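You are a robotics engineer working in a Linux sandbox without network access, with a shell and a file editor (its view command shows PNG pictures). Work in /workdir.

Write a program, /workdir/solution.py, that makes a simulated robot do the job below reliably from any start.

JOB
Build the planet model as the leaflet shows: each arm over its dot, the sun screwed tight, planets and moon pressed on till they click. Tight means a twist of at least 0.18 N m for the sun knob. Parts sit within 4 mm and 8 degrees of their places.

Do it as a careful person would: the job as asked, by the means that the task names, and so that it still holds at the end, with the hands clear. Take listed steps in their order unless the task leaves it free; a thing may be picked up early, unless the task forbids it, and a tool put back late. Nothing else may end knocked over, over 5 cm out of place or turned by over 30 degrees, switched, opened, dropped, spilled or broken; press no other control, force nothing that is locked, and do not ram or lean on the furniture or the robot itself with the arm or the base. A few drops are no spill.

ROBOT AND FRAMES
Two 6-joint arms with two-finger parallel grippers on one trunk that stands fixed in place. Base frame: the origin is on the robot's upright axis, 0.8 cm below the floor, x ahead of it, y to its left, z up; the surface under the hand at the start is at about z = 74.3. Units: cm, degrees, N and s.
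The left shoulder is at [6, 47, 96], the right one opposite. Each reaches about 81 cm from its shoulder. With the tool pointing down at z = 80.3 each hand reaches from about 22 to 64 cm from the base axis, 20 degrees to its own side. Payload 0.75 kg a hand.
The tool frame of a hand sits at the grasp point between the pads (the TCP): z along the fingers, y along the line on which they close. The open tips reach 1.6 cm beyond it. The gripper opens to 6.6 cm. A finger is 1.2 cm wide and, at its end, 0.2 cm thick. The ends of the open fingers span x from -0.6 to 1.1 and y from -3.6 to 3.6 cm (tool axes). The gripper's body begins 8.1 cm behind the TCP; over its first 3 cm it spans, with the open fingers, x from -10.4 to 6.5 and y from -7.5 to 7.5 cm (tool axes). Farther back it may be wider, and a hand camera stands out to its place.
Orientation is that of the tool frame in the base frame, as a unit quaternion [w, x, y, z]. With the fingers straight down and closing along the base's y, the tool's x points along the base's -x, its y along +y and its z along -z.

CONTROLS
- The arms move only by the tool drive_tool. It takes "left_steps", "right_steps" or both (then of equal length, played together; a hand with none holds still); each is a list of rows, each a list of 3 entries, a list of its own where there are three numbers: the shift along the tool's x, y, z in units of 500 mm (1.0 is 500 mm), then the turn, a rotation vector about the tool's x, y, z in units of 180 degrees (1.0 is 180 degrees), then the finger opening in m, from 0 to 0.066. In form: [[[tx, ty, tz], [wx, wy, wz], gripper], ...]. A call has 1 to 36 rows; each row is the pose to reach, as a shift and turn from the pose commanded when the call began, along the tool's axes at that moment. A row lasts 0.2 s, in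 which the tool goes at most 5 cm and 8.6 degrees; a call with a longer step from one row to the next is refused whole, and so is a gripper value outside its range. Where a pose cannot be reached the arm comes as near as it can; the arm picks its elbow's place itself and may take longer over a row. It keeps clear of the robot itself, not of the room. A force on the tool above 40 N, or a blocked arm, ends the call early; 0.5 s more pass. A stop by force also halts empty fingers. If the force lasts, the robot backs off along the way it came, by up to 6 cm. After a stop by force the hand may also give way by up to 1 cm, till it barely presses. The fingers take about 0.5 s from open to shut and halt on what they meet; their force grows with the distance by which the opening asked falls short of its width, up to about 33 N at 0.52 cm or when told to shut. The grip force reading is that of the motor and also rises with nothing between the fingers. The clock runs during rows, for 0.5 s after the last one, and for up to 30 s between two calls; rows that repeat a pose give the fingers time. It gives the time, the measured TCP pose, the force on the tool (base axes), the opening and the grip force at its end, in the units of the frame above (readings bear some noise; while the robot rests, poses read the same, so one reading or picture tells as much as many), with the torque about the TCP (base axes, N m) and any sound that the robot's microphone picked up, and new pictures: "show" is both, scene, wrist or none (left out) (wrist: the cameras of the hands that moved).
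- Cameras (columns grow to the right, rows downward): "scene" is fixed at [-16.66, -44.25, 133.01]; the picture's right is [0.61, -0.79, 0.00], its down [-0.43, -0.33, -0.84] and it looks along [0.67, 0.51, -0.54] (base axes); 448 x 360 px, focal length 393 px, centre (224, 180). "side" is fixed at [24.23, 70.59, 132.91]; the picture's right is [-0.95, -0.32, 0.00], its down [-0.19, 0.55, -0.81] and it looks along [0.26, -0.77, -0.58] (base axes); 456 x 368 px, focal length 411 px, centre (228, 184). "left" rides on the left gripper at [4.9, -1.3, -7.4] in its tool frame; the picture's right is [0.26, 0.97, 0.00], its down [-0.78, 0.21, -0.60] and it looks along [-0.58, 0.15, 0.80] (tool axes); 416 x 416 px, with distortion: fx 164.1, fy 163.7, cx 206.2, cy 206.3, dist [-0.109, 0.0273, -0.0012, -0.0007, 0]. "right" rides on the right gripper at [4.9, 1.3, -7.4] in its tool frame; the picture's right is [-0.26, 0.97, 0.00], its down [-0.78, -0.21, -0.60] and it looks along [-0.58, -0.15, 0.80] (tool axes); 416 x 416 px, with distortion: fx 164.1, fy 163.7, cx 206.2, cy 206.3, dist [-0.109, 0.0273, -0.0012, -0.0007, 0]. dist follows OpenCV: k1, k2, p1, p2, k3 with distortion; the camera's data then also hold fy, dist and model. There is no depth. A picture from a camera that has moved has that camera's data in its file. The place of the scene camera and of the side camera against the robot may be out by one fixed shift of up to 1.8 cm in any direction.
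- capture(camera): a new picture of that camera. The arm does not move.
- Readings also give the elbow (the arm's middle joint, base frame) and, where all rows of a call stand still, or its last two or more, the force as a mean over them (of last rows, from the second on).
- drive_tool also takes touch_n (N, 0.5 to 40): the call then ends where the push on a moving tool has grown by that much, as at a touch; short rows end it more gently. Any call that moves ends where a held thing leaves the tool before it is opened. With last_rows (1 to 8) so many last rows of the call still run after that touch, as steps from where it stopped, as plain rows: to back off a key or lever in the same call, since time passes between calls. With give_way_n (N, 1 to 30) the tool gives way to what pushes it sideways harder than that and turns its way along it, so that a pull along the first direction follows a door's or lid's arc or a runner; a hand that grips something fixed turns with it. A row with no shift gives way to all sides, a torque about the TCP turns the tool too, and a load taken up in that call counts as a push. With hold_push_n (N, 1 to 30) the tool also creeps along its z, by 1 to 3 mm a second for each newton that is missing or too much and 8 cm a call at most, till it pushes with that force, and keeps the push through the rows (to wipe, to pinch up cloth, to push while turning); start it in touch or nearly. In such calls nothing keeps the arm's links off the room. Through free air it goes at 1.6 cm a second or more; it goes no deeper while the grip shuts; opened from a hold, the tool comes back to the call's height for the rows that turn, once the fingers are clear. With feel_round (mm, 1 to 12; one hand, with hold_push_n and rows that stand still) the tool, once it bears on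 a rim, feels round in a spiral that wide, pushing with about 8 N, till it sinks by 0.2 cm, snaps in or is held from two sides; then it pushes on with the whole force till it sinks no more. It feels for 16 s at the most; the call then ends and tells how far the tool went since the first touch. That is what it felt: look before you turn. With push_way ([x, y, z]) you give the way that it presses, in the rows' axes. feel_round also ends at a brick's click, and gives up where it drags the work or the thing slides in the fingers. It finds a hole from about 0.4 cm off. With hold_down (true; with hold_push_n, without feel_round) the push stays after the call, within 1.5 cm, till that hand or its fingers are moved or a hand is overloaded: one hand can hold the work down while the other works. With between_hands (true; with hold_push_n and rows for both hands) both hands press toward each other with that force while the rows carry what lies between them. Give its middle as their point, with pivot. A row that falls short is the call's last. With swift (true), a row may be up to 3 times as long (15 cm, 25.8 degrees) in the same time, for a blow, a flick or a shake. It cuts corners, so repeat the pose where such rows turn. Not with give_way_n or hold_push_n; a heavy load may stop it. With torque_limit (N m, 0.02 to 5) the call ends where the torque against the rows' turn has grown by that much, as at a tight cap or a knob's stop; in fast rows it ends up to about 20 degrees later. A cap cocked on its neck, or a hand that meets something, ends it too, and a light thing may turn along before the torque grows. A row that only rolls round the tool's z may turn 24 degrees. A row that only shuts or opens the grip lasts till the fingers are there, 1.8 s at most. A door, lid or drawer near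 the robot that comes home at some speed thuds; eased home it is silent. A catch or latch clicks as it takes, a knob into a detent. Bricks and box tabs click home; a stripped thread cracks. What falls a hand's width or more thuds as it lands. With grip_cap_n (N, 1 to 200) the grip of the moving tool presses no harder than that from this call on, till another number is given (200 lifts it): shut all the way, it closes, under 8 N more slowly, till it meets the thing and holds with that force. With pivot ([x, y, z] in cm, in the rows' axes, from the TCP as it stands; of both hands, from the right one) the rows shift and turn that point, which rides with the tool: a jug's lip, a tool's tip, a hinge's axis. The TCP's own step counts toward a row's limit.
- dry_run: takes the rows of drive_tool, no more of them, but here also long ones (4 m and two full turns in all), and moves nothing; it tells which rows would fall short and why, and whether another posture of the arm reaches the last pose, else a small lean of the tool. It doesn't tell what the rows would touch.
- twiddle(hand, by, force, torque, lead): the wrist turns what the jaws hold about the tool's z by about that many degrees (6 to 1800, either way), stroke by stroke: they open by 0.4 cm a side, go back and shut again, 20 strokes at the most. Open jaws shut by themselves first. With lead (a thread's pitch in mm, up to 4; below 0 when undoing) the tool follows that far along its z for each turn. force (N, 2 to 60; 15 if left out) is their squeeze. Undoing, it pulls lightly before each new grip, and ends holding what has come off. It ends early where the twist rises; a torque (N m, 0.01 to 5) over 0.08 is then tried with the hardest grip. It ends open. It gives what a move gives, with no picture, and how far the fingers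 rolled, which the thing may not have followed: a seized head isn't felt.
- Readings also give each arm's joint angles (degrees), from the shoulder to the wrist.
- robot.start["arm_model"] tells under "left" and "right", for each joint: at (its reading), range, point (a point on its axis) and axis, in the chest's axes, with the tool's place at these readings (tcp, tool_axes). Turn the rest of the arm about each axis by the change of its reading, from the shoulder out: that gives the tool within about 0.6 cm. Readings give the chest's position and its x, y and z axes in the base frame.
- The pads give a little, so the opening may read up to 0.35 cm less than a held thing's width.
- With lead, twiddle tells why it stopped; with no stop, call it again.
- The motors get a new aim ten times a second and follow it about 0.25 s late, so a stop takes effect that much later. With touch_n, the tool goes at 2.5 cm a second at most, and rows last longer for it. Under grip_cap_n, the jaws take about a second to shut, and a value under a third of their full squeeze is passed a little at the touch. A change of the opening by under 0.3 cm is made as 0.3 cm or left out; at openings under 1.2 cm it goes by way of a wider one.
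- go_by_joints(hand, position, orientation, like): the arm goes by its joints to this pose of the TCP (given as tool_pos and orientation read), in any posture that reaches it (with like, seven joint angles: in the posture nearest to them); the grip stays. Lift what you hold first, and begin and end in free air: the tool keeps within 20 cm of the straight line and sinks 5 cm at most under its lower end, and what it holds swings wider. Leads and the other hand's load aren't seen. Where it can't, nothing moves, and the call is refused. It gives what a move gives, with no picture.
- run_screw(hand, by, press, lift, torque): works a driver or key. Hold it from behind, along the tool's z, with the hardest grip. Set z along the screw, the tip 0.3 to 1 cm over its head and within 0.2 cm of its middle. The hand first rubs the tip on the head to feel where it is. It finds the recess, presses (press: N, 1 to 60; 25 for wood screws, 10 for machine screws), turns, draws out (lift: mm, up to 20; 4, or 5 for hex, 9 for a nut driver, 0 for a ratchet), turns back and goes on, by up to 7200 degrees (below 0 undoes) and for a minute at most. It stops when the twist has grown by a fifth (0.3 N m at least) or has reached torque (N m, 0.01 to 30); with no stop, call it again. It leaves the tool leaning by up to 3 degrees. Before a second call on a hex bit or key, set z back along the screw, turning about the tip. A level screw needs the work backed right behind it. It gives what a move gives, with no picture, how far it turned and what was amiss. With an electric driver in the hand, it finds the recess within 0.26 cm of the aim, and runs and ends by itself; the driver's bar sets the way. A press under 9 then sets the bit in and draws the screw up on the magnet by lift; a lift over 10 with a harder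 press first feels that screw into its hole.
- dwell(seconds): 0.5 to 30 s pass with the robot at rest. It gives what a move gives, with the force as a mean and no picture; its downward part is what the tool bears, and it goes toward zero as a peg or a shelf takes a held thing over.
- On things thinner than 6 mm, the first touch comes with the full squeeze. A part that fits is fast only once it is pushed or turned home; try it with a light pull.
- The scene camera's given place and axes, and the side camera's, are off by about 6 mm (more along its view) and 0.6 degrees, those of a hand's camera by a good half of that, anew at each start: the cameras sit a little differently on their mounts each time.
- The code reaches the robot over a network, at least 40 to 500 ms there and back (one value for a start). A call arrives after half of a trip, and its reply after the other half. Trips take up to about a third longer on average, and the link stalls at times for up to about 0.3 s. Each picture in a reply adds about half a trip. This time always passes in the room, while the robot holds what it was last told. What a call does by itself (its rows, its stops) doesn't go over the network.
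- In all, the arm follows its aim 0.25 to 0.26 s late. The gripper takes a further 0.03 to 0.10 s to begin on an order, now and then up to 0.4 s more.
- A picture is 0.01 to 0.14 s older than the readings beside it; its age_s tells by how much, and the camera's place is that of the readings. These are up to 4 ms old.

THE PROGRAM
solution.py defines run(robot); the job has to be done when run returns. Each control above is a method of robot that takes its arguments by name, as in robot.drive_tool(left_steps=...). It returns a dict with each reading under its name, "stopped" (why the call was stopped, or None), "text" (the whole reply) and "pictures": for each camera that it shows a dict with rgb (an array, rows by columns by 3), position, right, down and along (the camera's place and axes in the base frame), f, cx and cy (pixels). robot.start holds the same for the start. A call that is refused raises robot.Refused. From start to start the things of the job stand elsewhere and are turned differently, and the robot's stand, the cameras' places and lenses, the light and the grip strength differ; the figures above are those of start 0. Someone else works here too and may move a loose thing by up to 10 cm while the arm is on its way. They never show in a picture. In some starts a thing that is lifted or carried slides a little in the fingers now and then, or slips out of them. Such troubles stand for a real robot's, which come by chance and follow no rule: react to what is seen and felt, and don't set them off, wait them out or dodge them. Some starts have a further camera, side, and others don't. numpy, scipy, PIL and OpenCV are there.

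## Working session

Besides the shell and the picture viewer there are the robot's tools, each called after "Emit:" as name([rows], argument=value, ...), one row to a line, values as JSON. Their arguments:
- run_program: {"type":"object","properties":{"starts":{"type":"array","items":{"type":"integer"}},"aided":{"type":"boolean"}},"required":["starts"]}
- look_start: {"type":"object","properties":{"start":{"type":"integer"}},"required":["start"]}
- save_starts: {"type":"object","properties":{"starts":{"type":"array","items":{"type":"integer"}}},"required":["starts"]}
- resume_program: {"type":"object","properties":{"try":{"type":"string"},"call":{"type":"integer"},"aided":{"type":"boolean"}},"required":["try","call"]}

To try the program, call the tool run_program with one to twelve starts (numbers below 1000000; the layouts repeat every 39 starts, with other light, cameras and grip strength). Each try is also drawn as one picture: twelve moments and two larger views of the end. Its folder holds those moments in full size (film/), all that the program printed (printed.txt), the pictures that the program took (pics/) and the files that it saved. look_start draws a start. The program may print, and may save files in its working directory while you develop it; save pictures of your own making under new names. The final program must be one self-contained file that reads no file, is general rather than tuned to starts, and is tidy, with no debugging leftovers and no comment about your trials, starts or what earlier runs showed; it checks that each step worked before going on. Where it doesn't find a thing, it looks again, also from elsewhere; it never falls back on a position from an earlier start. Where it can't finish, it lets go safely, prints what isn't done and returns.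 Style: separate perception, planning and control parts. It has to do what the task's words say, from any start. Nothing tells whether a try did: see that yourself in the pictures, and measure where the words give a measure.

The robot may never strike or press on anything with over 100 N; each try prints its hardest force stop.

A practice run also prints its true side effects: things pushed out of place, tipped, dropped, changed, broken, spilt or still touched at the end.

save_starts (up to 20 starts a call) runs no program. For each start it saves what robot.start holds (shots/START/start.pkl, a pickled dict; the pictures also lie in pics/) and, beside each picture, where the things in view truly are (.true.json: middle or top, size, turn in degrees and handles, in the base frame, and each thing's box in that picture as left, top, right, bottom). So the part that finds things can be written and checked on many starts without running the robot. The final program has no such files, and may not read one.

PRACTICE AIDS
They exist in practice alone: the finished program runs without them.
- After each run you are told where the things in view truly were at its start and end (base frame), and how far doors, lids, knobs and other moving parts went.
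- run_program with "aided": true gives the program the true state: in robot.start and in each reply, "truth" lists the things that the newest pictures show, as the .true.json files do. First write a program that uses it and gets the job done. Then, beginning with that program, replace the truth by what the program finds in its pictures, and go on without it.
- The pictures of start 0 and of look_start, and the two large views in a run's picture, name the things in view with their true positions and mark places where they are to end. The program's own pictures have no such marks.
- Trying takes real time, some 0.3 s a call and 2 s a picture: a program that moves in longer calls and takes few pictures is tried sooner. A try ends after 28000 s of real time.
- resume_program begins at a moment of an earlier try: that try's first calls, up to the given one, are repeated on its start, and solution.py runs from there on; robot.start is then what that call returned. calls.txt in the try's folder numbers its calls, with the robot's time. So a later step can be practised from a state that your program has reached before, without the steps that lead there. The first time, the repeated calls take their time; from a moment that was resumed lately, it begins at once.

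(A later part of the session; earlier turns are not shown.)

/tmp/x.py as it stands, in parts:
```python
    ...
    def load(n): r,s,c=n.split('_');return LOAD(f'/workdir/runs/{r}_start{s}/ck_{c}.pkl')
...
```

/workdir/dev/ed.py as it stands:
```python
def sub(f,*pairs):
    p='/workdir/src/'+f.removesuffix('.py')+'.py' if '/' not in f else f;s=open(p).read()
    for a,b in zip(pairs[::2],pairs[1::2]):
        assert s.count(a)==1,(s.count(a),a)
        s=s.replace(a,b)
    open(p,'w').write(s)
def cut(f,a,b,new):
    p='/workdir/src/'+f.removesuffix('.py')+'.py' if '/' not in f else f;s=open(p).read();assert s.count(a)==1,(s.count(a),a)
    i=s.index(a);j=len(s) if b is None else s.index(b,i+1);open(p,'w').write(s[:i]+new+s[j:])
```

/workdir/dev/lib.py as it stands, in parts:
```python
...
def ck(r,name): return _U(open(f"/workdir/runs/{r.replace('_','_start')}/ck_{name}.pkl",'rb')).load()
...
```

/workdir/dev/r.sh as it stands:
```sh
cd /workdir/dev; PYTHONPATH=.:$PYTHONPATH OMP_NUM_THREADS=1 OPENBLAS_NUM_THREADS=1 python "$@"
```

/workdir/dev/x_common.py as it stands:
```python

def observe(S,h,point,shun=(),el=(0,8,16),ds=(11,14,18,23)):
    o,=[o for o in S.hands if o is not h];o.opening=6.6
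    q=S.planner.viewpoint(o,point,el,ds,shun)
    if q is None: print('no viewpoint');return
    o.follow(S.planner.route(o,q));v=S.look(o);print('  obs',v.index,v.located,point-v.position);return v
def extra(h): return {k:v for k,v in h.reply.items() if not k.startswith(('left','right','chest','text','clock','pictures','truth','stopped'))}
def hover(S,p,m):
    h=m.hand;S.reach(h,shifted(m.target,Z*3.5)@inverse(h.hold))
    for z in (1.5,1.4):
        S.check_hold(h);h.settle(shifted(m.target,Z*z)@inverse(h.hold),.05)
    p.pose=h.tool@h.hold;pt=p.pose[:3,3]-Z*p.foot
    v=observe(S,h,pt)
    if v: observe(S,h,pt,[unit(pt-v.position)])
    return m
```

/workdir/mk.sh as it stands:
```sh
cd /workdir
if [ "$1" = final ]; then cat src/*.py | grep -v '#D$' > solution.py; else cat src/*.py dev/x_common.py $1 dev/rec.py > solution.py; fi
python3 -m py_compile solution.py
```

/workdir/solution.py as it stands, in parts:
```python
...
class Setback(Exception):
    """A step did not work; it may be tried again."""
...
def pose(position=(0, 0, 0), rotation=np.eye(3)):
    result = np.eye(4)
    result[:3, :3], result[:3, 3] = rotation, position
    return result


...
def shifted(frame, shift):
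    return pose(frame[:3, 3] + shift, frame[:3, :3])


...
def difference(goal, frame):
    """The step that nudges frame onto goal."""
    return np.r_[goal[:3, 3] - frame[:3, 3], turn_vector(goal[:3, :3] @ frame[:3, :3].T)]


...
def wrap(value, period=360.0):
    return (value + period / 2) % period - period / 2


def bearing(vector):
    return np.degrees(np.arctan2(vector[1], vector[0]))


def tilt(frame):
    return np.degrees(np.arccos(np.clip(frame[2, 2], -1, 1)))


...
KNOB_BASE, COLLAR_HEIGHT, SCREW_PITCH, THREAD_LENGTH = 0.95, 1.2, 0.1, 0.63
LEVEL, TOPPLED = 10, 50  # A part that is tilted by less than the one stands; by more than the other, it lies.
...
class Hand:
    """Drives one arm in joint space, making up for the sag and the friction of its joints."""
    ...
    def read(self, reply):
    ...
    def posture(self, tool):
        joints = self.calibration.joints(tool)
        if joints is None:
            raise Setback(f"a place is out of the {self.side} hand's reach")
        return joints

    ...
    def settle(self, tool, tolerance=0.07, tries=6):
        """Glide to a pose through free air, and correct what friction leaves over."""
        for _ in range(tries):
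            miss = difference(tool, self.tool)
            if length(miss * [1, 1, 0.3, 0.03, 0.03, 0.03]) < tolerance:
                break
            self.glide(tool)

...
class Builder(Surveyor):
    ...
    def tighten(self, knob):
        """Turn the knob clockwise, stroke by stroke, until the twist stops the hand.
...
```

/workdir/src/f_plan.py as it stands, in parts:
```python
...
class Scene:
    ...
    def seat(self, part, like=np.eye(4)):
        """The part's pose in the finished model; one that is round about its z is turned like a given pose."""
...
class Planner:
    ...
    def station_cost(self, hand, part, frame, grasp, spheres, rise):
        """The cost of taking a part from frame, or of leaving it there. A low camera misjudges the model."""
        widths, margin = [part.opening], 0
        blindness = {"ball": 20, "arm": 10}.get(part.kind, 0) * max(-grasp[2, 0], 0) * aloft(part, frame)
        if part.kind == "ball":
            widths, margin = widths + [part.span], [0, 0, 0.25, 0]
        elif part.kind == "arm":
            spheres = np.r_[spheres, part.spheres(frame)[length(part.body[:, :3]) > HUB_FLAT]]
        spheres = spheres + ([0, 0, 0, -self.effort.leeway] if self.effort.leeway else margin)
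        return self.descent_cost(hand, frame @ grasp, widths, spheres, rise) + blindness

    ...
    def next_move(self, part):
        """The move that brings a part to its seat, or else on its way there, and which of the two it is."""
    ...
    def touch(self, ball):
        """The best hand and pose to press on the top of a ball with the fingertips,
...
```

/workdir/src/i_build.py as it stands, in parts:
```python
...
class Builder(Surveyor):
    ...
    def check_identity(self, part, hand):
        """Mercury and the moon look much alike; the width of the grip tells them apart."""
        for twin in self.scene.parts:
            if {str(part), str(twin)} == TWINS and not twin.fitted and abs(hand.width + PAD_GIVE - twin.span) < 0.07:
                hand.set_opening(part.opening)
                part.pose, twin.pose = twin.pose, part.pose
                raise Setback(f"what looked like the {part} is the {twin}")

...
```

View /workdir/tmp/a.png

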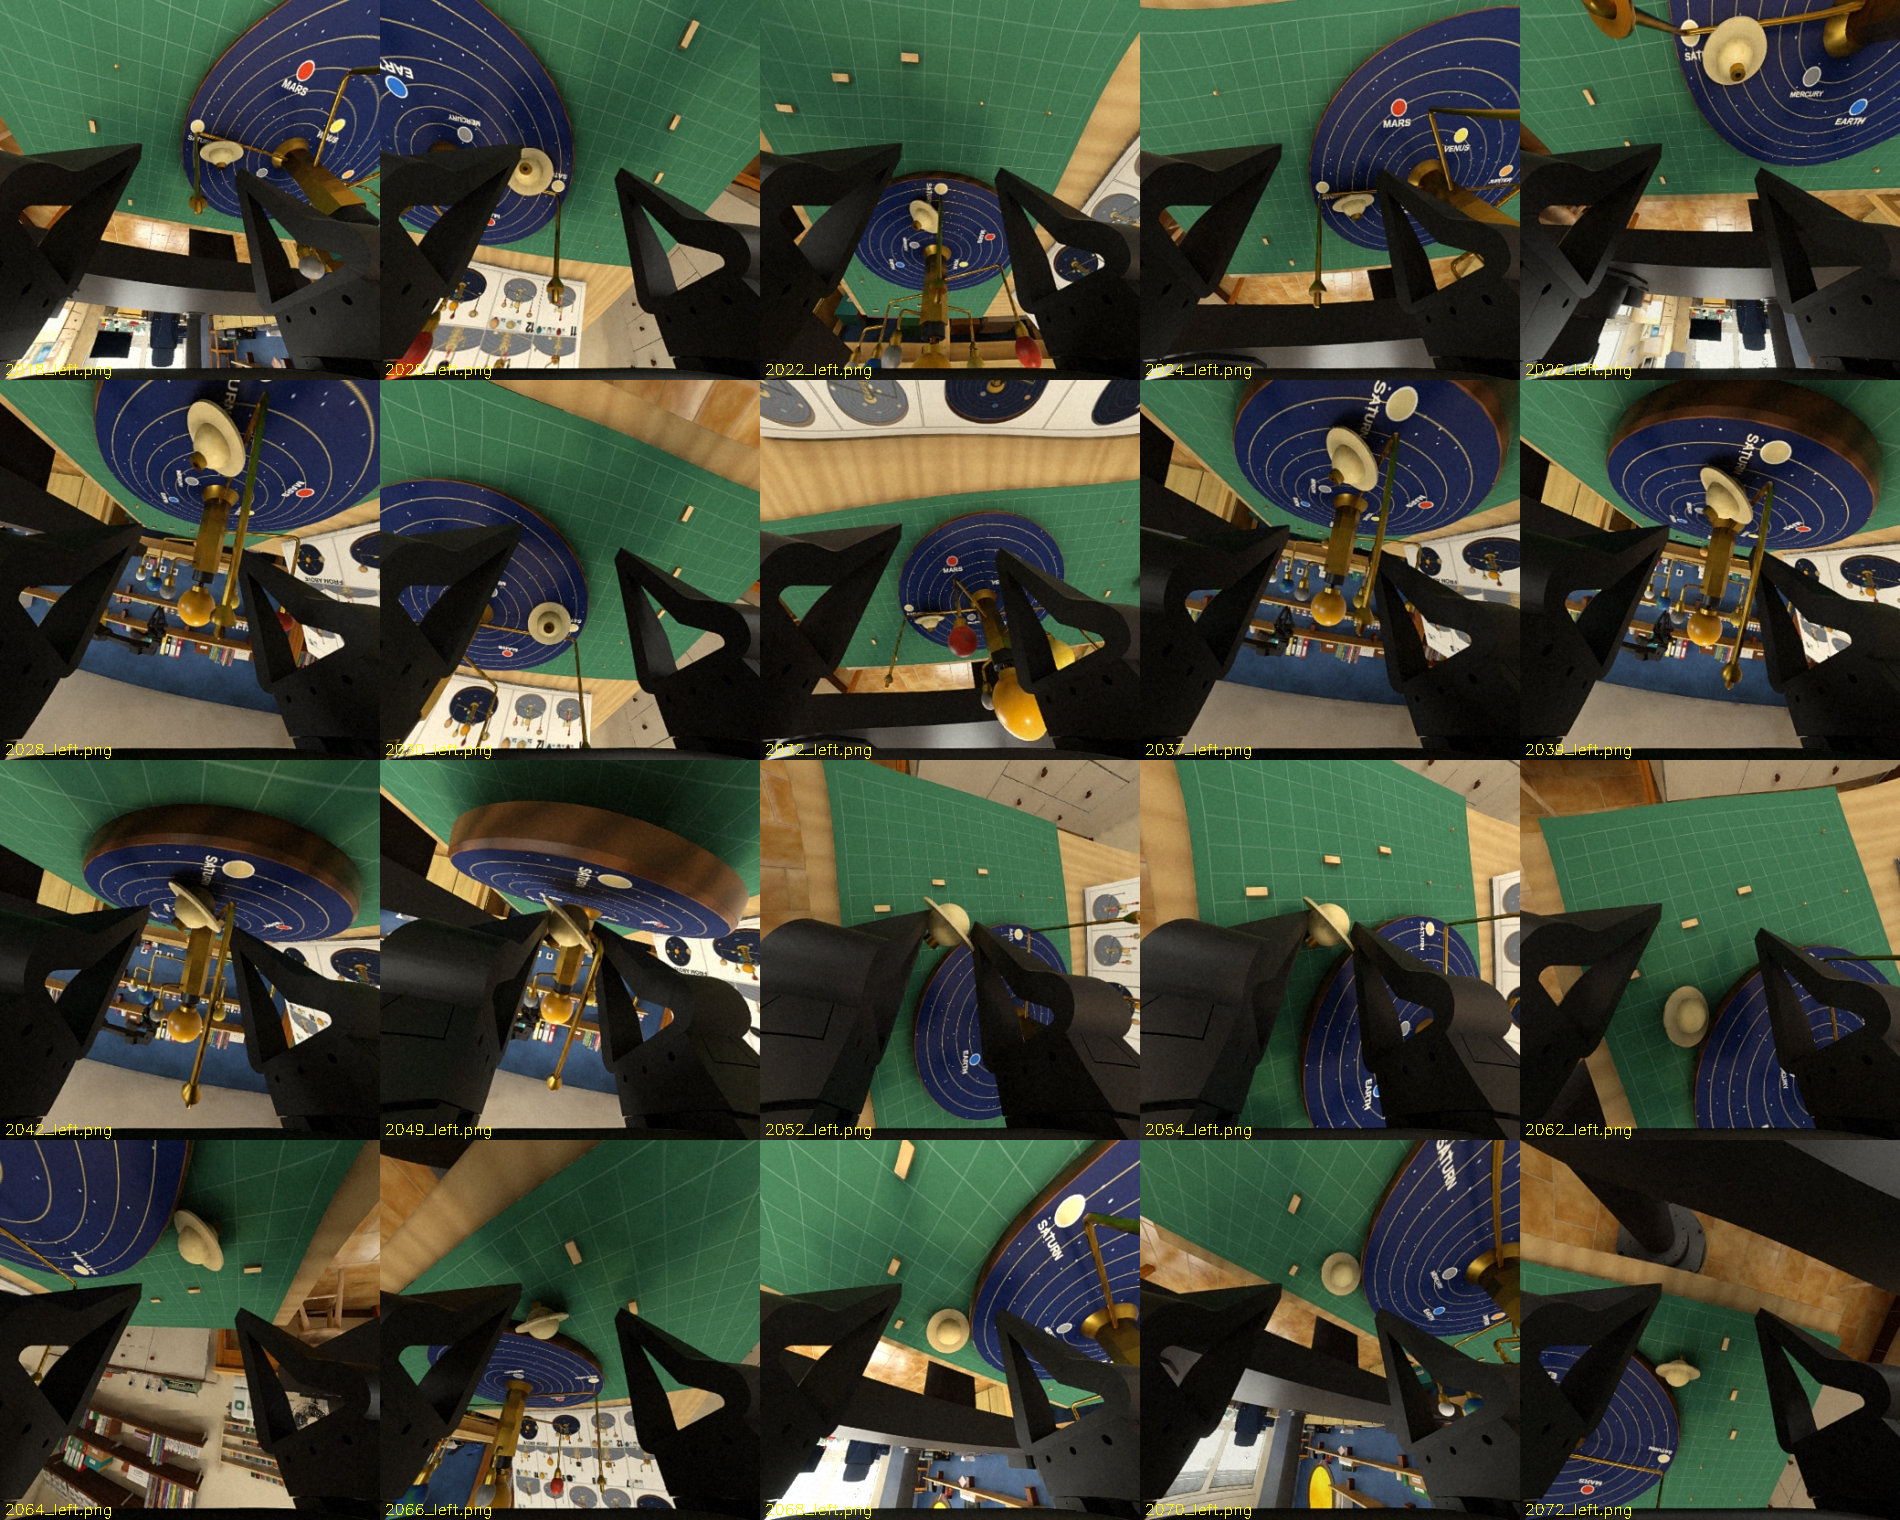

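```bash
cd /workdir; cat > /tmp/e.py <<'E'
from ed import *
sub('f_plan.py','''            widths, margin = widths + [part.span], [0, 0, 0.25, 0]
''','''            widths = {part.opening, part.span, 2 * part.radius if tilt(frame) > TOPPLED else part.span}
            margin = [0, 0, 0.25, 0]
''')
E
sh dev/r.sh /tmp/e.py; sh mk.sh final; awk 'length>120' solution.py; grep -n "#D\|SAVE\|TR(" solution.py; cat > /tmp/a.py <<'E'
from lib import *
tot=[]
for f in sorted(glob.glob('/workdir/runs/05*/log.pkl')):
    try: L=pickle.load(open(f,'rb'))
    except Exception: continue
    last={};s=0
    for n,k,r in L:
        if isinstance(r,str) or 'left_orientation' not in r: continue
        now={x:Rotation.from_quat(np.roll(r[x+'_orientation'],-1)).as_matrix() for x in('left','right')}
        if 'torque_limit' in k:
            x='left' if 'left_steps' in k else 'right'
            s+=wrap(0-bearing((now[x]@last[x].T)[:,0])-90)+90
        last=now
    if s: tot.append(round(s))
print(sorted(tot))
E
sh dev/r.sh /tmp/a.py & cat > /tmp/b.py <<'E'
from lib import *
# dry test of tighten, touch and check_identity with a hand that follows exactly
S=ck('059_322','sunknob');S.planner.touches=defaultdict(list)
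k=S.scene.parts[7];k.pose=shifted(S.scene.seat(k),Z*THREAD_LENGTH);k.fitted=True
st=dict(t=0,false=True)
def follow(h,path,torque_limit=None,**m):
    for q in path:
        a=h.tool;h.joints=q
        if torque_limit:
            st['t']-=difference(h.tool,a)[5]
            if st['t']>2100 or (st['false'] and st['t']>20): st['false']=False;raise Setback('the torque')
Hand.follow=follow;Hand.set_opening=lambda h,o:setattr(h,'width',max(o,3.9));Hand.settle=lambda h,t,*a:setattr(h,'joints',h.posture(t))
S.reach=lambda h,t,o=None:h.settle(t);S.look=lambda h:None;S.recover=lambda:None
for i in range(4):
    S.tighten(k);print('turned',st['t'],k.pose[2,3]-S.scene.seat(k)[2,3],k.fast)
    if k.fast: break
v=S.scene.parts[8];v.pose=S.scene.seat(v)
for i in range(4): h,t=S.planner.touch(v);print(h.side,t[:3,2],t[:3,1])
m,o=S.scene.parts[9],S.scene.parts[11]
for p,w in((m,1.39),(o,1.21),(v,1.2),(m,1.21),(o,1.4)):
    h.width=w
    try: S.check_identity(p,h);print(p,w,'ok')
    except Setback as e: print(e)
s=S.scene.parts[13];print(S.planner.next_move(s)[0].cost)
E
sh dev/r.sh /tmp/b.py; wait
```

```text
[2183, 2196, 2198, 2200, 2200, 2208, 2212, 2215, 2226, 2227, 2230, 2231, 2235, 2237, 2237, 2241, 2241, 2241, 2242, 2242, 2244, 2251, 2252, 2254, 2255, 2258, 2258, 2258, 2259, 2260, 2262, 2263, 2269, 2273, 2273, 2274, 2277, 2284, 2305, 2309, 2310, 2315, 2317, 2325, 2333, 2336, 2344, 2378]
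  turned True the torque [-0.08, -0.06, -0.03] None None
turned 21.777881143472754 0.6239505885712617 False
  turned False the torque [-0.08, -0.06, -0.03] None None
turned 2100.776137457708 0.04645107292844841 False
  turned True the torque [-0.08, -0.06, -0.03] None None
turned 2103.8873682744274 0.04558684214602593 True
left [ 0.42 -0.   -0.91] [ 0.  1. -0.]
left [ 0.21 -0.37 -0.91] [ 0.87  0.5  -0.  ]
left [ 0.11 -0.41 -0.91] [-0.97 -0.26  0.  ]
left [ 0.41 -0.11 -0.91] [-0.26 -0.97  0.  ]
mercury ball 1.39 ok
moon ball 1.21 ok
venus ball 1.2 ok
what looked like the mercury ball is the moon ball
what looked like the moon ball is the mercury ball
1.147911450629449
```

```bash
cd /workdir; sh mk.sh final; cp solution.py bak/final_d.py; python - <<'E'
import ast,builtins
src=open('/workdir/solution.py').read();t=ast.parse(src)
ns={};exec(src,ns)
bound={n.id for n in ast.walk(t) if isinstance(n,ast.Name) and not isinstance(n.ctx,ast.Load)}|{a.arg for a in ast.walk(t) if isinstance(a,ast.arg)}|{n.name for n in ast.walk(t) if isinstance(n,(ast.FunctionDef,ast.ExceptHandler))}
print('unbound',{n.id for n in ast.walk(t) if isinstance(n,ast.Name)}-bound-set(ns)-set(dir(builtins)))
E
```

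```text
unbound set()
```

Emit:
run_program(starts=[356,357,358,359,360,361,362,363,364,365])

```text
start 356: the program ran to its end; ended at 1865 s after 963 calls; force stops 0; side effects: none; picture: runs/070_start356/film.png
truly, at the start (base frame, cm): star dial middle [48.1, 3.7, 80.3], turned -89.0 degrees; saturn arm middle [32.3, 27.0, 79.0], turned -89.0 degrees; jupiter arm middle [33.1, -20.7, 78.3], turned -89.0 degrees; mars arm middle [38.2, 28.3, 77.7], turned -89.0 degrees; earth arm middle [39.1, -20.5, 77.0], turned -89.0 degrees; venus arm middle [57.6, 31.3, 76.4], turned 150.0 degrees; mercury arm middle [50.5, -24.9, 75.7], turned -72.0 degrees; spacer collar middle [50.8, 28.9, 74.6], turned -89.0 degrees; saturn ball middle [30.6, 13.9, 75.5], turned -104.0 degrees; jupiter ball middle [58.0, -20.3, 75.8], turned -12.0 degrees; mars ball middle [44.0, 22.2, 75.1], turned -79.0 degrees; earth ball middle [63.1, -25.1, 75.2], turned -168.0 degrees; moon ball middle [32.5, -4.0, 74.8], turned 92.0 degrees; venus ball middle [48.4, 33.9, 75.2], turned 155.0 degrees; mercury ball middle [42.2, -29.0, 74.9], turned -65.0 degrees; sun knob middle [33.5, -8.7, 76.2], turned -89.0 degrees
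truly, at the end (base frame, cm): star dial middle [47.7, 3.6, 80.3], turned -90.0 degrees; saturn arm middle [47.7, 9.0, 81.6], turned 90.0 degrees; jupiter arm middle [47.7, -1.0, 82.2], turned -90.0 degrees; mars arm middle [51.0, 5.5, 82.9], turned 30.0 degrees; earth arm middle [43.8, 1.4, 83.5], turned -150.0 degrees; venus arm middle [49.6, 2.5, 84.2], turned -31.0 degrees; mercury arm middle [46.4, 4.3, 84.8], turned 150.0 degrees; spacer collar middle [47.8, 3.6, 85.0], turned -169.0 degrees; saturn ball middle [47.7, 15.2, 87.5], turned -74.0 degrees; jupiter ball middle [47.6, -6.4, 87.7], turned -8.0 degrees; mars ball middle [55.0, 7.8, 87.0], turned -50.0 degrees; earth ball middle [41.8, 0.2, 87.2], turned -107.0 degrees; moon ball middle [39.2, -1.3, 86.8], turned 78.0 degrees; venus ball middle [52.2, 0.9, 87.1], turned 67.0 degrees; mercury ball middle [44.4, 5.5, 86.9], turned 11.0 degrees; sun knob middle [47.7, 3.6, 87.7], turned 154.0 degrees
The planet model is built.

start 357: the program ran to its end; ended at 1700 s after 1095 calls; force stops 0; side effects: none; picture: runs/070_start357/film.png
truly, at the start (base frame, cm): star dial middle [50.0, -4.9, 81.3], turned -90.0 degrees; saturn arm middle [34.5, 18.6, 79.9], turned -90.0 degrees; jupiter arm middle [32.4, -2.2, 79.1], turned 107.0 degrees; mars arm middle [40.4, 16.2, 78.7], turned -104.0 degrees; earth arm middle [35.3, -31.0, 77.8], turned 93.0 degrees; venus arm middle [46.5, 19.9, 77.4], turned -90.0 degrees; mercury arm middle [46.4, -32.8, 76.7], turned -141.0 degrees; spacer collar middle [58.5, 13.1, 75.6], turned 40.0 degrees; saturn ball middle [59.1, 20.0, 76.5], turned -19.0 degrees; jupiter ball middle [74.6, -34.0, 75.6], turned -73.0 degrees; mars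 ball middle [45.2, 27.7, 76.0], turned -151.0 degrees; earth ball middle [53.7, -34.4, 76.2], turned 111.0 degrees; moon ball middle [44.8, -25.1, 75.8], turned -101.0 degrees; venus ball middle [29.4, 14.2, 75.4], turned -56.0 degrees; mercury ball middle [56.1, -24.9, 75.9], turned 150.0 degrees; sun knob middle [33.1, -21.8, 77.2], turned 88.0 degrees
truly, at the end (base frame, cm): star dial middle [50.1, -5.2, 81.3], turned -90.0 degrees; saturn arm middle [50.1, 0.2, 82.6], turned 89.0 degrees; jupiter arm middle [49.9, -9.8, 83.2], turned -91.0 degrees; mars arm middle [53.4, -3.3, 83.9], turned 29.0 degrees; earth arm middle [46.2, -7.4, 84.5], turned -151.0 degrees; venus arm middle [51.9, -6.3, 85.1], turned -31.0 degrees; mercury arm middle [48.8, -4.4, 85.8], turned 149.0 degrees; spacer collar middle [50.1, -5.1, 86.0], turned 86.0 degrees; saturn ball middle [50.2, 6.4, 88.5], turned -19.0 degrees; jupiter ball middle [49.8, -15.2, 88.7], turned 141.0 degrees; mars ball middle [57.4, -1.1, 88.0], turned 105.0 degrees; earth ball middle [44.1, -8.5, 88.1], turned -157.0 degrees; moon ball middle [41.5, -10.0, 87.8], turned -95.0 degrees; venus ball middle [54.5, -7.8, 88.1], turned 32.0 degrees; mercury ball middle [46.8, -3.2, 87.9], turned 172.0 degrees; sun knob middle [50.1, -5.2, 88.7], turned 63.0 degrees
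The planet model is built.

start 358: the program ran to its end; ended at 1709 s after 1061 calls; force stops 0; side effects: none; picture: runs/070_start358/film.png
truly, at the start (base frame, cm): star dial middle [48.5, 4.9, 81.2], turned -88.0 degrees; saturn arm middle [32.3, 27.9, 79.8], turned -88.0 degrees; jupiter arm middle [33.3, -22.1, 79.2], turned -68.0 degrees; mars arm middle [29.6, 11.0, 78.5], turned -112.0 degrees; earth arm middle [39.9, -19.4, 77.8], turned -88.0 degrees; venus arm middle [47.9, 31.4, 77.2], turned -88.0 degrees; mercury arm middle [62.5, -11.9, 76.6], turned -97.0 degrees; spacer collar middle [49.6, 22.9, 75.4], turned -110.0 degrees; saturn ball middle [58.4, 30.8, 76.3], turned -144.0 degrees; jupiter ball middle [57.2, -27.4, 76.6], turned 100.0 degrees; mars ball middle [41.1, 35.9, 75.9], turned 34.0 degrees; earth ball middle [50.0, -17.2, 76.1], turned -163.0 degrees; moon ball middle [47.6, -10.1, 75.7], turned 141.0 degrees; venus ball middle [38.3, 31.3, 76.0], turned -46.0 degrees; mercury ball middle [55.0, -22.3, 75.8], turned -153.0 degrees; sun knob middle [46.0, -25.4, 77.0], turned 18.0 degrees
truly, at the end (base frame, cm): star dial middle [48.1, 5.2, 81.2], turned -88.0 degrees; saturn arm middle [47.9, 10.6, 82.4], turned 92.0 degrees; jupiter arm middle [48.3, 0.6, 83.1], turned -88.0 degrees; mars arm middle [51.3, 7.2, 83.7], turned 32.0 degrees; earth arm middle [44.3, 2.8, 84.3], turned -148.0 degrees; venus arm middle [50.0, 4.2, 85.0], turned -28.0 degrees; mercury arm middle [46.8, 5.9, 85.6], turned 152.0 degrees; spacer collar middle [48.1, 5.2, 85.8], turned 1.0 degrees; saturn ball middle [47.7, 16.8, 88.3], turned -159.0 degrees; jupiter ball middle [48.5, -4.8, 88.6], turned 117.0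 degrees; mars ball middle [55.2, 9.7, 87.9], turned 90.0 degrees; earth ball middle [42.3, 1.6, 88.0], turned -148.0 degrees; moon ball middle [39.8, 0.0, 87.6], turned 140.0 degrees; venus ball middle [52.7, 2.8, 87.9], turned -151.0 degrees; mercury ball middle [44.8, 7.0, 87.7], turned -154.0 degrees; sun knob middle [48.1, 5.2, 88.6], turned 19.0 degrees
Setback: stopped in row 7 (right hand): the held thing left the tool; the commanded pose is now the measured one
Setback: the mars ball is not where it was
The planet model is built.

start 359: the program ran to its end; ended at 1860 s after 1062 calls; force stops 0; side effects: none; picture: runs/070_start359/film.png
truly, at the start (base frame, cm): star dial middle [51.9, -6.9, 81.5], turned -86.0 degrees; saturn arm middle [36.3, 18.5, 79.9], turned -89.0 degrees; jupiter arm middle [35.7, -23.5, 79.3], turned 88.0 degrees; mars arm middle [45.4, 21.1, 78.8], turned -33.0 degrees; earth arm middle [44.1, -31.5, 78.1], turned -86.0 degrees; venus arm middle [46.3, 10.6, 77.5], turned 95.0 degrees; mercury arm middle [50.5, -26.1, 76.9], turned 119.0 degrees; spacer collar middle [51.3, 11.8, 75.8], turned 54.0 degrees; saturn ball middle [59.6, 25.4, 76.6], turned 109.0 degrees; jupiter ball middle [45.5, -40.6, 76.9], turned 162.0 degrees; mars ball middle [58.3, 10.9, 76.2], turned -86.0 degrees; earth ball middle [35.3, -8.7, 76.4], turned -101.0 degrees; moon ball middle [39.8, -36.9, 76.0], turned 105.0 degrees; venus ball middle [32.2, 14.0, 76.3], turned 86.0 degrees; mercury ball middle [66.1, -29.8, 76.1], turned -9.0 degrees; sun knob middle [32.4, 1.4, 77.3], turned 93.0 degrees
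truly, at the end (base frame, cm): star dial middle [52.0, -6.9, 81.5], turned -87.0 degrees; saturn arm middle [51.7, -1.6, 82.8], turned 93.0 degrees; jupiter arm middle [52.3, -11.5, 83.4], turned -87.0 degrees; mars arm middle [55.2, -4.9, 84.0], turned 33.0 degrees; earth arm middle [48.3, -9.4, 84.7], turned -146.0 degrees; venus arm middle [54.0, -7.9, 85.3], turned -27.0 degrees; mercury arm middle [50.7, -6.3, 85.9], turned 153.0 degrees; spacer collar middle [52.0, -6.9, 86.1], turned -9.0 degrees; saturn ball middle [51.4, 4.6, 88.6], turned 109.0 degrees; jupiter ball middle [52.6, -16.9, 88.9], turned -139.0 degrees; mars ball middle [59.1, -2.4, 88.2], turned -150.0 degrees; earth ball middle [46.4, -10.7, 88.3], turned -41.0 degrees; moon ball middle [43.8, -12.4, 87.9], turned 74.0 degrees; venus ball middle [56.6, -9.3, 88.2], turned -72.0 degrees; mercury ball middle [48.6, -5.3, 88.0], turned 9.0 degrees; sun knob middle [52.0, -6.9, 88.9], turned -9.0 degrees
The planet model is built.

start 360: the program ran to its end; ended at 1974 s after 1154 calls; force stops 0; side effects: none; picture: runs/070_start360/film.png
truly, at the start (base frame, cm): star dial middle [47.2, 5.2, 81.1], turned -91.0 degrees; saturn arm middle [29.4, 24.4, 79.5], turned -107.0 degrees; jupiter arm middle [30.4, -16.4, 78.9], turned -114.0 degrees; mars arm middle [38.2, 33.5, 78.5], turned 72.0 degrees; earth arm middle [37.3, -18.6, 77.7], turned -91.0 degrees; venus arm middle [46.8, 30.7, 77.1], turned 24.0 degrees; mercury arm middle [47.3, -16.7, 76.5], turned 59.0 degrees; spacer collar middle [48.8, 36.4, 75.4], turned -137.0 degrees; saturn ball middle [58.6, 34.7, 76.2], turned 99.0 degrees; jupiter ball middle [52.9, -27.5, 76.5], turned 120.0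 degrees; mars ball middle [57.6, 28.1, 75.8], turned -131.0 degrees; earth ball middle [53.1, -17.8, 76.0], turned -63.0 degrees; moon ball middle [31.5, 0.4, 75.6], turned 178.0 degrees; venus ball middle [31.9, 11.4, 75.9], turned -46.0 degrees; mercury ball middle [42.2, -26.8, 75.7], turned 155.0 degrees; sun knob middle [28.3, 6.0, 76.9], turned 2.0 degrees
truly, at the end (base frame, cm): star dial middle [47.1, 5.2, 81.1], turned -88.0 degrees; saturn arm middle [46.9, 10.6, 82.4], turned 92.0 degrees; jupiter arm middle [47.2, 0.6, 83.0], turned -88.0 degrees; mars arm middle [50.3, 7.1, 83.6], turned 32.0 degrees; earth arm middle [43.3, 2.8, 84.3], turned -149.0 degrees; venus arm middle [49.0, 4.1, 84.9], turned -29.0 degrees; mercury arm middle [45.8, 5.9, 85.5], turned 151.0 degrees; spacer collar middle [47.2, 5.1, 85.7], turned 132.0 degrees; saturn ball middle [46.7, 16.8, 88.2], turned 68.0 degrees; jupiter ball middle [47.4, -4.8, 88.5], turned 163.0 degrees; mars ball middle [54.3, 9.6, 87.8], turned -117.0 degrees; earth ball middle [41.3, 1.6, 87.9], turned -3.0 degrees; moon ball middle [38.7, 0.1, 87.5], turned 175.0 degrees; venus ball middle [46.2, 1.8, 77.3], turned -125.0 degrees; mercury ball middle [43.8, 7.0, 87.6], turned -136.0 degrees; sun knob middle [47.1, 5.2, 88.5], turned -67.0 degrees
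Setback: the venus ball is not where it was
Setback: there is no way to bring the venus ball to its seat
Setback: there is no way to bring the venus ball to its seat
Setback: there is no way to bring the venus ball to its seat
Setback: there is no way to bring the venus ball to its seat
Setback: there is no way to bring the venus ball to its seat
Setback: there is no way to bring the venus ball to its seat
Setback: there is no way to bring the venus ball to its seat
Not done: venus ball

start 361: the program ran to its end; ended at 1855 s after 1139 calls; force stops 0; side effects: none; picture: runs/070_start361/film.png
truly, at the start (base frame, cm): star dial middle [51.4, 5.3, 81.2], turned 2.0 degrees; saturn arm middle [36.3, 28.8, 79.8], turned -96.0 degrees; jupiter arm middle [31.0, -18.6, 79.2], turned -96.0 degrees; mars arm middle [42.4, 29.2, 78.6], turned -96.0 degrees; earth arm middle [39.3, -25.8, 77.6], turned 170.0 degrees; venus arm middle [48.3, 28.7, 77.3], turned -96.0 degrees; mercury arm middle [51.2, -14.2, 76.6], turned 145.0 degrees; spacer collar middle [53.6, 24.5, 75.5], turned -120.0 degrees; saturn ball middle [56.1, 31.7, 76.4], turned -20.0 degrees; jupiter ball middle [55.2, -22.3, 76.7], turned 176.0 degrees; mars ball middle [45.6, 38.1, 75.9], turned -176.0 degrees; earth ball middle [35.6, -15.3, 76.1], turned 55.0 degrees; moon ball middle [59.6, -30.0, 75.7], turned -112.0 degrees; venus ball middle [40.7, 37.9, 76.1], turned -110.0 degrees; mercury ball middle [44.9, -13.3, 75.8], turned 32.0 degrees; sun knob middle [29.9, 1.3, 77.1], turned 89.0 degrees
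truly, at the end (base frame, cm): star dial middle [51.1, 5.6, 81.2], turned 0.0 degrees; saturn arm middle [45.8, 5.7, 82.5], turned 179.0 degrees; jupiter arm middle [55.7, 5.6, 83.1], turned 0.0 degrees; mars arm middle [49.3, 8.9, 83.8], turned 120.0 degrees; earth arm middle [53.4, 1.7, 84.4], turned -60.0 degrees; venus arm middle [52.3, 7.5, 85.0], turned 60.0 degrees; mercury arm middle [50.4, 4.4, 85.7], turned -120.0 degrees; spacer collar middle [51.1, 5.7, 85.9], turned -143.0 degrees; saturn ball middle [39.6, 5.7, 88.4], turned -61.0 degrees; jupiter ball middle [61.2, 5.6, 88.6], turned -126.0 degrees; mars ball middle [46.9, 12.9, 87.9], turned -172.0 degrees; earth ball middle [54.5, -0.3, 88.0], turned 70.0 degrees; moon ball middle [56.0, -2.9, 87.7], turned -51.0 degrees; venus ball middle [53.8, 10.1, 88.0], turned -80.0 degrees; mercury ball middle [49.2, 2.3, 87.8], turned 1.0 degrees; sun knob middle [51.1, 5.6, 88.6], turned 40.0 degrees
Setback: the saturn ball does not go over its pin
The planet model is built.

start 362: the program ran to its end; ended at 2064 s after 1096 calls; force stops 0; side effects: none; picture: runs/070_start362/film.png
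truly, at the start (base frame, cm): star dial middle [50.0, 6.2, 81.5], turned -95.0 degrees; saturn arm middle [36.7, 31.0, 80.2], turned -95.0 degrees; jupiter arm middle [46.5, -14.0, 79.3], turned -87.0 degrees; mars arm middle [43.7, 34.9, 78.9], turned 77.0 degrees; earth arm middle [33.4, 11.2, 77.9], turned 96.0 degrees; venus arm middle [48.7, 31.2, 77.6], turned -95.0 degrees; mercury arm middle [53.3, -21.6, 76.9], turned 106.0 degrees; spacer collar middle [55.7, 30.0, 75.8], turned 128.0 degrees; saturn ball middle [61.5, 24.5, 76.7], turned 160.0 degrees; jupiter ball middle [61.0, -22.4, 77.0], turned 23.0 degrees; mars ball middle [49.0, 37.9, 76.3], turned 42.0 degrees; earth ball middle [31.6, -5.4, 76.4], turned -47.0 degrees; moon ball middle [54.9, -29.2, 75.2], turned -102.0 degrees; venus ball middle [55.8, 36.4, 76.4], turned 86.0 degrees; mercury ball middle [41.6, -25.0, 76.2], turned -109.0 degrees; sun knob middle [31.0, 1.5, 77.4], turned -7.0 degrees
truly, at the end (base frame, cm): star dial middle [49.8, 5.9, 81.5], turned -95.0 degrees; saturn arm middle [50.2, 11.2, 82.8], turned 85.0 degrees; jupiter arm middle [49.4, 1.3, 83.4], turned -95.0 degrees; mars arm middle [53.2, 7.5, 84.1], turned 25.0 degrees; earth arm middle [45.7, 4.0, 84.7], turned -155.0 degrees; venus arm middle [51.6, 4.6, 85.4], turned -35.0 degrees; mercury arm middle [48.6, 6.7, 86.0], turned 145.0 degrees; spacer collar middle [49.8, 5.8, 86.2], turned 71.0 degrees; saturn ball middle [50.8, 17.4, 88.7], turned 145.0 degrees; jupiter ball middle [48.9, -4.1, 88.9], turned -49.0 degrees; mars ball middle [57.4, 9.4, 88.2], turned -13.0 degrees; earth ball middle [43.6, 3.0, 88.4], turned 179.0 degrees; moon ball middle [40.9, 1.8, 88.0], turned -104.0 degrees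; venus ball middle [54.0, 2.9, 88.3], turned 41.0 degrees; mercury ball middle [46.7, 8.1, 88.1], turned -95.0 degrees; sun knob middle [49.8, 5.9, 88.9], turned -78.0 degrees
Setback: stopped in row 5 (left hand): the held thing left the tool; the commanded pose is now the measured one
The planet model is built.

start 363: the program ran to its end; ended at 1412 s after 950 calls; force stops 0; side effects: none; picture: runs/070_start363/film.png
truly, at the start (base frame, cm): star dial middle [48.0, 3.8, 81.3], turned -85.0 degrees; saturn arm middle [31.1, 12.4, 79.7], turned 93.0 degrees; jupiter arm middle [32.3, -20.5, 79.1], turned -63.0 degrees; mars arm middle [35.7, 30.8, 78.7], turned 132.0 degrees; earth arm middle [45.6, -12.5, 77.7], turned -179.0 degrees; venus arm middle [44.5, 31.3, 77.3], turned -77.0 degrees; mercury arm middle [51.0, -20.3, 76.7], turned 139.0 degrees; spacer collar middle [50.9, 31.0, 75.6], turned 91.0 degrees; saturn ball middle [45.7, 23.8, 76.4], turned 11.0 degrees; jupiter ball middle [59.3, -12.4, 76.7], turned -65.0 degrees; mars ball middle [52.8, 20.4, 76.0], turned 172.0 degrees; earth ball middle [63.6, -28.0, 76.2], turned -176.0 degrees; moon ball middle [58.5, -23.1, 75.8], turned 172.0 degrees; venus ball middle [27.2, 34.3, 76.1], turned -8.0 degrees; mercury ball middle [39.4, -29.4, 75.9], turned -96.0 degrees; sun knob middle [32.3, -10.3, 77.1], turned 25.0 degrees
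truly, at the end (base frame, cm): star dial middle [47.8, 3.6, 81.3], turned -85.0 degrees; saturn arm middle [47.4, 9.0, 82.6], turned 94.0 degrees; jupiter arm middle [48.1, -1.0, 83.2], turned -86.0 degrees; mars arm middle [50.9, 5.7, 83.8], turned 35.0 degrees; earth arm middle [44.1, 1.1, 84.5], turned -146.0 degrees; venus arm middle [49.7, 2.6, 85.1], turned -26.0 degrees; mercury arm middle [46.5, 4.2, 85.8], turned 154.0 degrees; spacer collar middle [47.8, 3.6, 85.9], turned 14.0 degrees; saturn ball middle [46.9, 15.2, 88.4], turned 11.0 degrees; jupiter ball middle [48.6, -6.4, 88.7], turned -50.0 degrees; mars ball middle [54.7, 8.4, 88.0], turned -159.0 degrees; earth ball middle [42.1, -0.2, 88.1], turned -130.0 degrees; moon ball middle [39.7, -1.9, 87.7], turned -159.0 degrees; venus ball middle [52.5, 1.3, 88.0], turned -143.0 degrees; mercury ball middle [44.4, 5.2, 87.8], turned -18.0 degrees; sun knob middle [47.8, 3.6, 88.7], turned -24.0 degrees
Setback: the venus arm is not where it was
The planet model is built.

start 364: the program ran to its end; ended at 1730 s after 1078 calls; force stops 0; side effects: none; picture: runs/070_start364/film.png
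truly, at the start (base frame, cm): star dial middle [47.9, -1.6, 80.1], turned -96.0 degrees; saturn arm middle [42.8, 15.0, 78.6], turned -3.0 degrees; jupiter arm middle [32.3, -28.0, 77.9], turned -81.0 degrees; mars arm middle [37.8, 20.9, 77.5], turned -7.0 degrees; earth arm middle [42.2, -29.4, 76.5], turned -123.0 degrees; venus arm middle [52.4, 26.0, 76.2], turned -156.0 degrees; mercury arm middle [53.9, -32.9, 75.5], turned -64.0 degrees; spacer collar middle [60.9, 19.5, 74.4], turned 118.0 degrees; saturn ball middle [60.7, 25.2, 75.3], turned -96.0 degrees; jupiter ball middle [47.6, -20.1, 75.6], turned 28.0 degrees; mars ball middle [44.8, 31.8, 74.9], turned -107.0 degrees; earth ball middle [54.7, -17.8, 75.0], turned 11.0 degrees; moon ball middle [26.6, -20.6, 74.6], turned 79.0 degrees; venus ball middle [55.2, 14.9, 75.0], turned 11.0 degrees; mercury ball middle [59.3, -27.5, 74.7], turned 29.0 degrees; sun knob middle [53.4, -23.9, 76.0], turned 13.0 degrees
truly, at the end (base frame, cm): star dial middle [47.6, -1.9, 80.1], turned -95.0 degrees; saturn arm middle [48.1, 3.5, 81.4], turned 85.0 degrees; jupiter arm middle [47.1, -6.4, 82.0], turned -96.0 degrees; mars arm middle [51.0, -0.3, 82.7], turned 24.0 degrees; earth arm middle [43.5, -3.7, 83.3], turned -156.0 degrees; venus arm middle [49.4, -3.1, 83.9], turned -36.0 degrees; mercury arm middle [46.4, -1.0, 84.6], turned 144.0 degrees; spacer collar middle [47.6, -1.9, 84.8], turned 60.0 degrees; saturn ball middle [48.7, 9.7, 87.3], turned -111.0 degrees; jupiter ball middle [46.5, -11.8, 87.5], turned 15.0 degrees; mars ball middle [55.2, 1.6, 86.8], turned -55.0 degrees; earth ball middle [41.4, -4.7, 86.9], turned -63.0 degrees; moon ball middle [38.7, -5.9, 86.6], turned 11.0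 degrees; venus ball middle [51.8, -4.9, 86.9], turned -47.0 degrees; mercury ball middle [44.5, 0.4, 86.7], turned 30.0 degrees; sun knob middle [47.6, -1.9, 87.5], turned -63.0 degrees
The planet model is built.

start 365: the program ran to its end; ended at 1692 s after 1009 calls; force stops 0; side effects: none; picture: runs/070_start365/film.png
truly, at the start (base frame, cm): star dial middle [48.2, -0.1, 79.8], turned -91.0 degrees; saturn arm middle [33.0, 23.6, 78.4], turned -91.0 degrees; jupiter arm middle [32.5, -24.1, 77.8], turned -91.0 degrees; mars arm middle [39.0, 24.7, 77.2], turned -91.0 degrees; earth arm middle [38.5, -24.0, 76.4], turned -91.0 degrees; venus arm middle [47.3, 18.3, 75.9], turned -125.0 degrees; mercury arm middle [51.2, -32.7, 75.2], turned 175.0 degrees; spacer collar middle [46.8, 33.0, 74.1], turned 124.0 degrees; saturn ball middle [57.8, 31.1, 74.9], turned 52.0 degrees; jupiter ball middle [53.2, -23.5, 75.2], turned -113.0 degrees; mars ball middle [56.1, 24.4, 74.5], turned 74.0 degrees; earth ball middle [68.5, -28.9, 73.6], turned 32.0 degrees; moon ball middle [44.1, -28.6, 74.3], turned -78.0 degrees; venus ball middle [38.0, 16.1, 74.6], turned 71.0 degrees; mercury ball middle [30.4, -6.1, 74.4], turned 19.0 degrees; sun knob middle [33.3, -12.1, 75.6], turned -91.0 degrees
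truly, at the end (base frame, cm): star dial middle [48.0, -0.2, 79.8], turned -91.0 degrees; saturn arm middle [48.1, 5.2, 81.1], turned 89.0 degrees; jupiter arm middle [48.0, -4.8, 81.7], turned -91.0 degrees; mars arm middle [51.3, 1.7, 82.3], turned 30.0 degrees; earth arm middle [44.1, -2.4, 83.0], turned -151.0 degrees; venus arm middle [49.9, -1.3, 83.6], turned -31.0 degrees; mercury arm middle [46.8, 0.6, 84.3], turned 149.0 degrees; spacer collar middle [48.0, -0.2, 84.4], turned 29.0 degrees; saturn ball middle [48.2, 11.4, 86.9], turned 36.0 degrees; jupiter ball middle [47.9, -10.2, 87.2], turned -112.0 degrees; mars ball middle [55.3, 4.0, 86.5], turned 12.0 degrees; earth ball middle [42.1, -3.5, 86.6], turned -42.0 degrees; moon ball middle [39.5, -5.0, 86.2], turned -17.0 degrees; venus ball middle [52.5, -2.9, 86.6], turned 91.0 degrees; mercury ball middle [44.8, 1.8, 86.3], turned 49.0 degrees; sun knob middle [48.0, -0.2, 87.2], turned 168.0 degrees
Setback: a place is out of the right hand's reach
Setback: the mercury arm is not where it was
The planet model is built.
```

```bash
cd /workdir; cmp solution.py bak/final_d.py && cmp solution.py runs/070_start365/solution.py && echo same; python - <<'E'
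import numpy as np
# dial x,y,z,yaw ; arm yaws ; balls saturn,jupiter,mars,earth,moon,venus,mercury,sun
R={356:([47.7,3.6,80.3,-90],[90,-90,30,-150,-31,150],[[47.7,15.2,87.5],[47.6,-6.4,87.7],[55,7.8,87],[41.8,.2,87.2],[39.2,-1.3,86.8],[52.2,.9,87.1],[44.4,5.5,86.9],[47.7,3.6,87.7]]),
357:([50.1,-5.2,81.3,-90],[89,-91,29,-151,-31,149],[[50.2,6.4,88.5],[49.8,-15.2,88.7],[57.4,-1.1,88],[44.1,-8.5,88.1],[41.5,-10,87.8],[54.5,-7.8,88.1],[46.8,-3.2,87.9],[50.1,-5.2,88.7]]),
358:([48.1,5.2,81.2,-88],[92,-88,32,-148,-28,152],[[47.7,16.8,88.3],[48.5,-4.8,88.6],[55.2,9.7,87.9],[42.3,1.6,88],[39.8,0,87.6],[52.7,2.8,87.9],[44.8,7,87.7],[48.1,5.2,88.6]]),
359:([52,-6.9,81.5,-87],[93,-87,33,-146,-27,153],[[51.4,4.6,88.6],[52.6,-16.9,88.9],[59.1,-2.4,88.2],[46.4,-10.7,88.3],[43.8,-12.4,87.9],[56.6,-9.3,88.2],[48.6,-5.3,88],[52,-6.9,88.9]]),
361:([51.1,5.6,81.2,0],[179,0,120,-60,60,-120],[[39.6,5.7,88.4],[61.2,5.6,88.6],[46.9,12.9,87.9],[54.5,-.3,88],[56,-2.9,87.7],[53.8,10.1,88],[49.2,2.3,87.8],[51.1,5.6,88.6]]),
362:([49.8,5.9,81.5,-95],[85,-95,25,-155,-35,145],[[50.8,17.4,88.7],[48.9,-4.1,88.9],[57.4,9.4,88.2],[43.6,3,88.4],[40.9,1.8,88],[54,2.9,88.3],[46.7,8.1,88.1],[49.8,5.9,88.9]]),
363:([47.8,3.6,81.3,-85],[94,-86,35,-146,-26,154],[[46.9,15.2,88.4],[48.6,-6.4,88.7],[54.7,8.4,88],[42.1,-.2,88.1],[39.7,-1.9,87.7],[52.5,1.3,88],[44.4,5.2,87.8],[47.8,3.6,88.7]]),
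364:([47.6,-1.9,80.1,-95],[85,-96,24,-156,-36,144],[[48.7,9.7,87.3],[46.5,-11.8,87.5],[55.2,1.6,86.8],[41.4,-4.7,86.9],[38.7,-5.9,86.6],[51.8,-4.9,86.9],[44.5,.4,86.7],[47.6,-1.9,87.5]]),
365:([48,-.2,79.8,-91],[89,-91,30,-151,-31,149],[[48.2,11.4,86.9],[47.9,-10.2,87.2],[55.3,4,86.5],[42.1,-3.5,86.6],[39.5,-5,86.2],[52.5,-2.9,86.6],[44.8,1.8,86.3],[48,-.2,87.2]])}
A=np.array([180,0,120,300,300,60,240,0]);r=np.array([11.6,10,8.4,6.8,9.8,5.2,3.8,0]);z=np.r_[11.94+np.array([1.6,1.9,1.22,1.4,.93,1.3,1.1]),13.8]-6.35
for s,(d,y,b) in R.items():
    a=np.radians(A+d[3]);e=np.array(b)-d[:3]-np.c_[r*np.cos(a),r*np.sin(a),z]
    print(s,'worst ball/sun %.1f mm'%(10*np.linalg.norm(e,axis=1).max()),'worst arm %d deg'%np.abs((np.array(y)-d[3]-[180,0,120,300,60,240]+180)%360-180).max())
E
grep go_by runs/070_start360/calls.txt | tr '\n' ';'; echo; ls runs/070_start360/pics | grep png | sort -n | awk -F_ '$1>520 && $1<800' | tr '\n' ' ' | sed 's/.png//g; s/_left/L/g; s/_right/R/g'; echo; grep -n "#" solution.py | grep -v "# ===" | cut -c1-150; grep -n "open(\|import " solution.py
```

```text
same
356 worst ball/sun 1.3 mm worst arm 1 deg
357 worst ball/sun 3.1 mm worst arm 1 deg
358 worst ball/sun 2.0 mm worst arm 0 deg
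359 worst ball/sun 2.4 mm worst arm 1 deg
361 worst ball/sun 1.9 mm worst arm 1 deg
362 worst ball/sun 1.2 mm worst arm 0 deg
363 worst ball/sun 2.5 mm worst arm 1 deg
364 worst ball/sun 2.5 mm worst arm 1 deg
365 worst ball/sun 2.0 mm worst arm 1 deg
1 1.7 s go_by_joints;2 3.4 s go_by_joints;484 866.4 s go_by_joints;485 867.3 s go_by_joints;504 896.6 s go_by_joints;505 897.5 s go_by_joints;520 918.4 s go_by_joints;521 919.3 s go_by_joints;
525L 535L 539L 546L 556L 559L 576L 578L 580L 583L 589L 591L 593L 600L 603L 605L 610L 626L 631L 633L 635L 637L 639L 641L 644L 649R 651R 653R 655R 657R 659R 661R 665R 667R 669R 671R 673R 675R 677R 679R 681R 683R 685R 688R 690R 693L 695L 697L 699L 708L 710L 712L 714L 719L 721L 723L 725L 730R 732R 734R 736R 740R 742R 745R 754R 757R 759R 767R 769R 772R 774R 780L 782L 785L 794L 796L 798L 
29:# Geometry
178:# The kit
184:GROUNDS = np.array([0, -MAT_THICKNESS, DIAL_TOP])  # The mat, the table and the dial.
189:# Polished faces run from dark to glaring with the light.
195:LEVEL, TOPPLED = 10, 50  # A part that is tilted by less than the one stands; by more than the other, it lies.
198:# From the bottom up: the bearing of the arm's dot, and how far out its pins stand.
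201:# In the leaflet's order: the radius, the height of the middle and the colour.
270:        self.best_depth = 0.4 if kind == "ball" and radius > 1.5 else 0.9  # A large ball rolls in the fingertips.
377:# Perception: where the hand is
380:# Cross-sections of a finger: z, least and greatest x, inner and outer y beyond the opening.
633:            voted = None  # From so low, one ring is easily taken for the next.
719:# Perception: where the things are
763:            # Blur and shading make a small sphere look larger or smaller, so its size is not used.
829:    if part.kind == "arm" and tilt(frame) > TOPPLED:  # The flats of its hub mirror the room.
1070:# Planning
1074:TIP_GAP = 0.25  # Fingertips that press on a ball stay this far apart, lest they nip it.
1075:# The slants at which a toppled part may be left on its way up, each with the next step from there.
1079:LONGEST_STROKE = 28  # So many bearings fit into one call.
1080:EXITS = (5, 10, 16, 2)  # The heights by which a hand tries to rise clear, in this order.
1083:SWEEP = np.array([1.1, 1.1, 0.8, 0.35, 0.35, 0.22])  # How far a degree of each joint may move the gripper.
1203:# Where room is short, plans are sought more finely, then with a leeway taken off the boxes
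1204:# round the gripper, and at last with the part in the very tips of barely opened fingers.
1580:# Control: one hand
1767:# Control: looking round
1773:    STAND = pose([-50, 0, -74.3])  # Roughly the robot's base, from the middle of the work.
1774:    # Places of the left hand from the dial's middle, with heading and lean; the right mirrors them.
1910:# Control: building
2022:        seat = self.scene.seat(part, seat)  # If the dial turns from here on, it only yields to the hub.
2185:            for hand in self.hands:  # A stop sets the commanded poses of both arms to the measured ones.
10:from collections import defaultdict, namedtuple
11:from functools import lru_cache, partial
12:from itertools import product
14:import cv2
15:import numpy as np
16:from scipy import ndimage
17:from scipy.spatial.distance import cdist
18:from scipy.spatial.transform import Rotation
```

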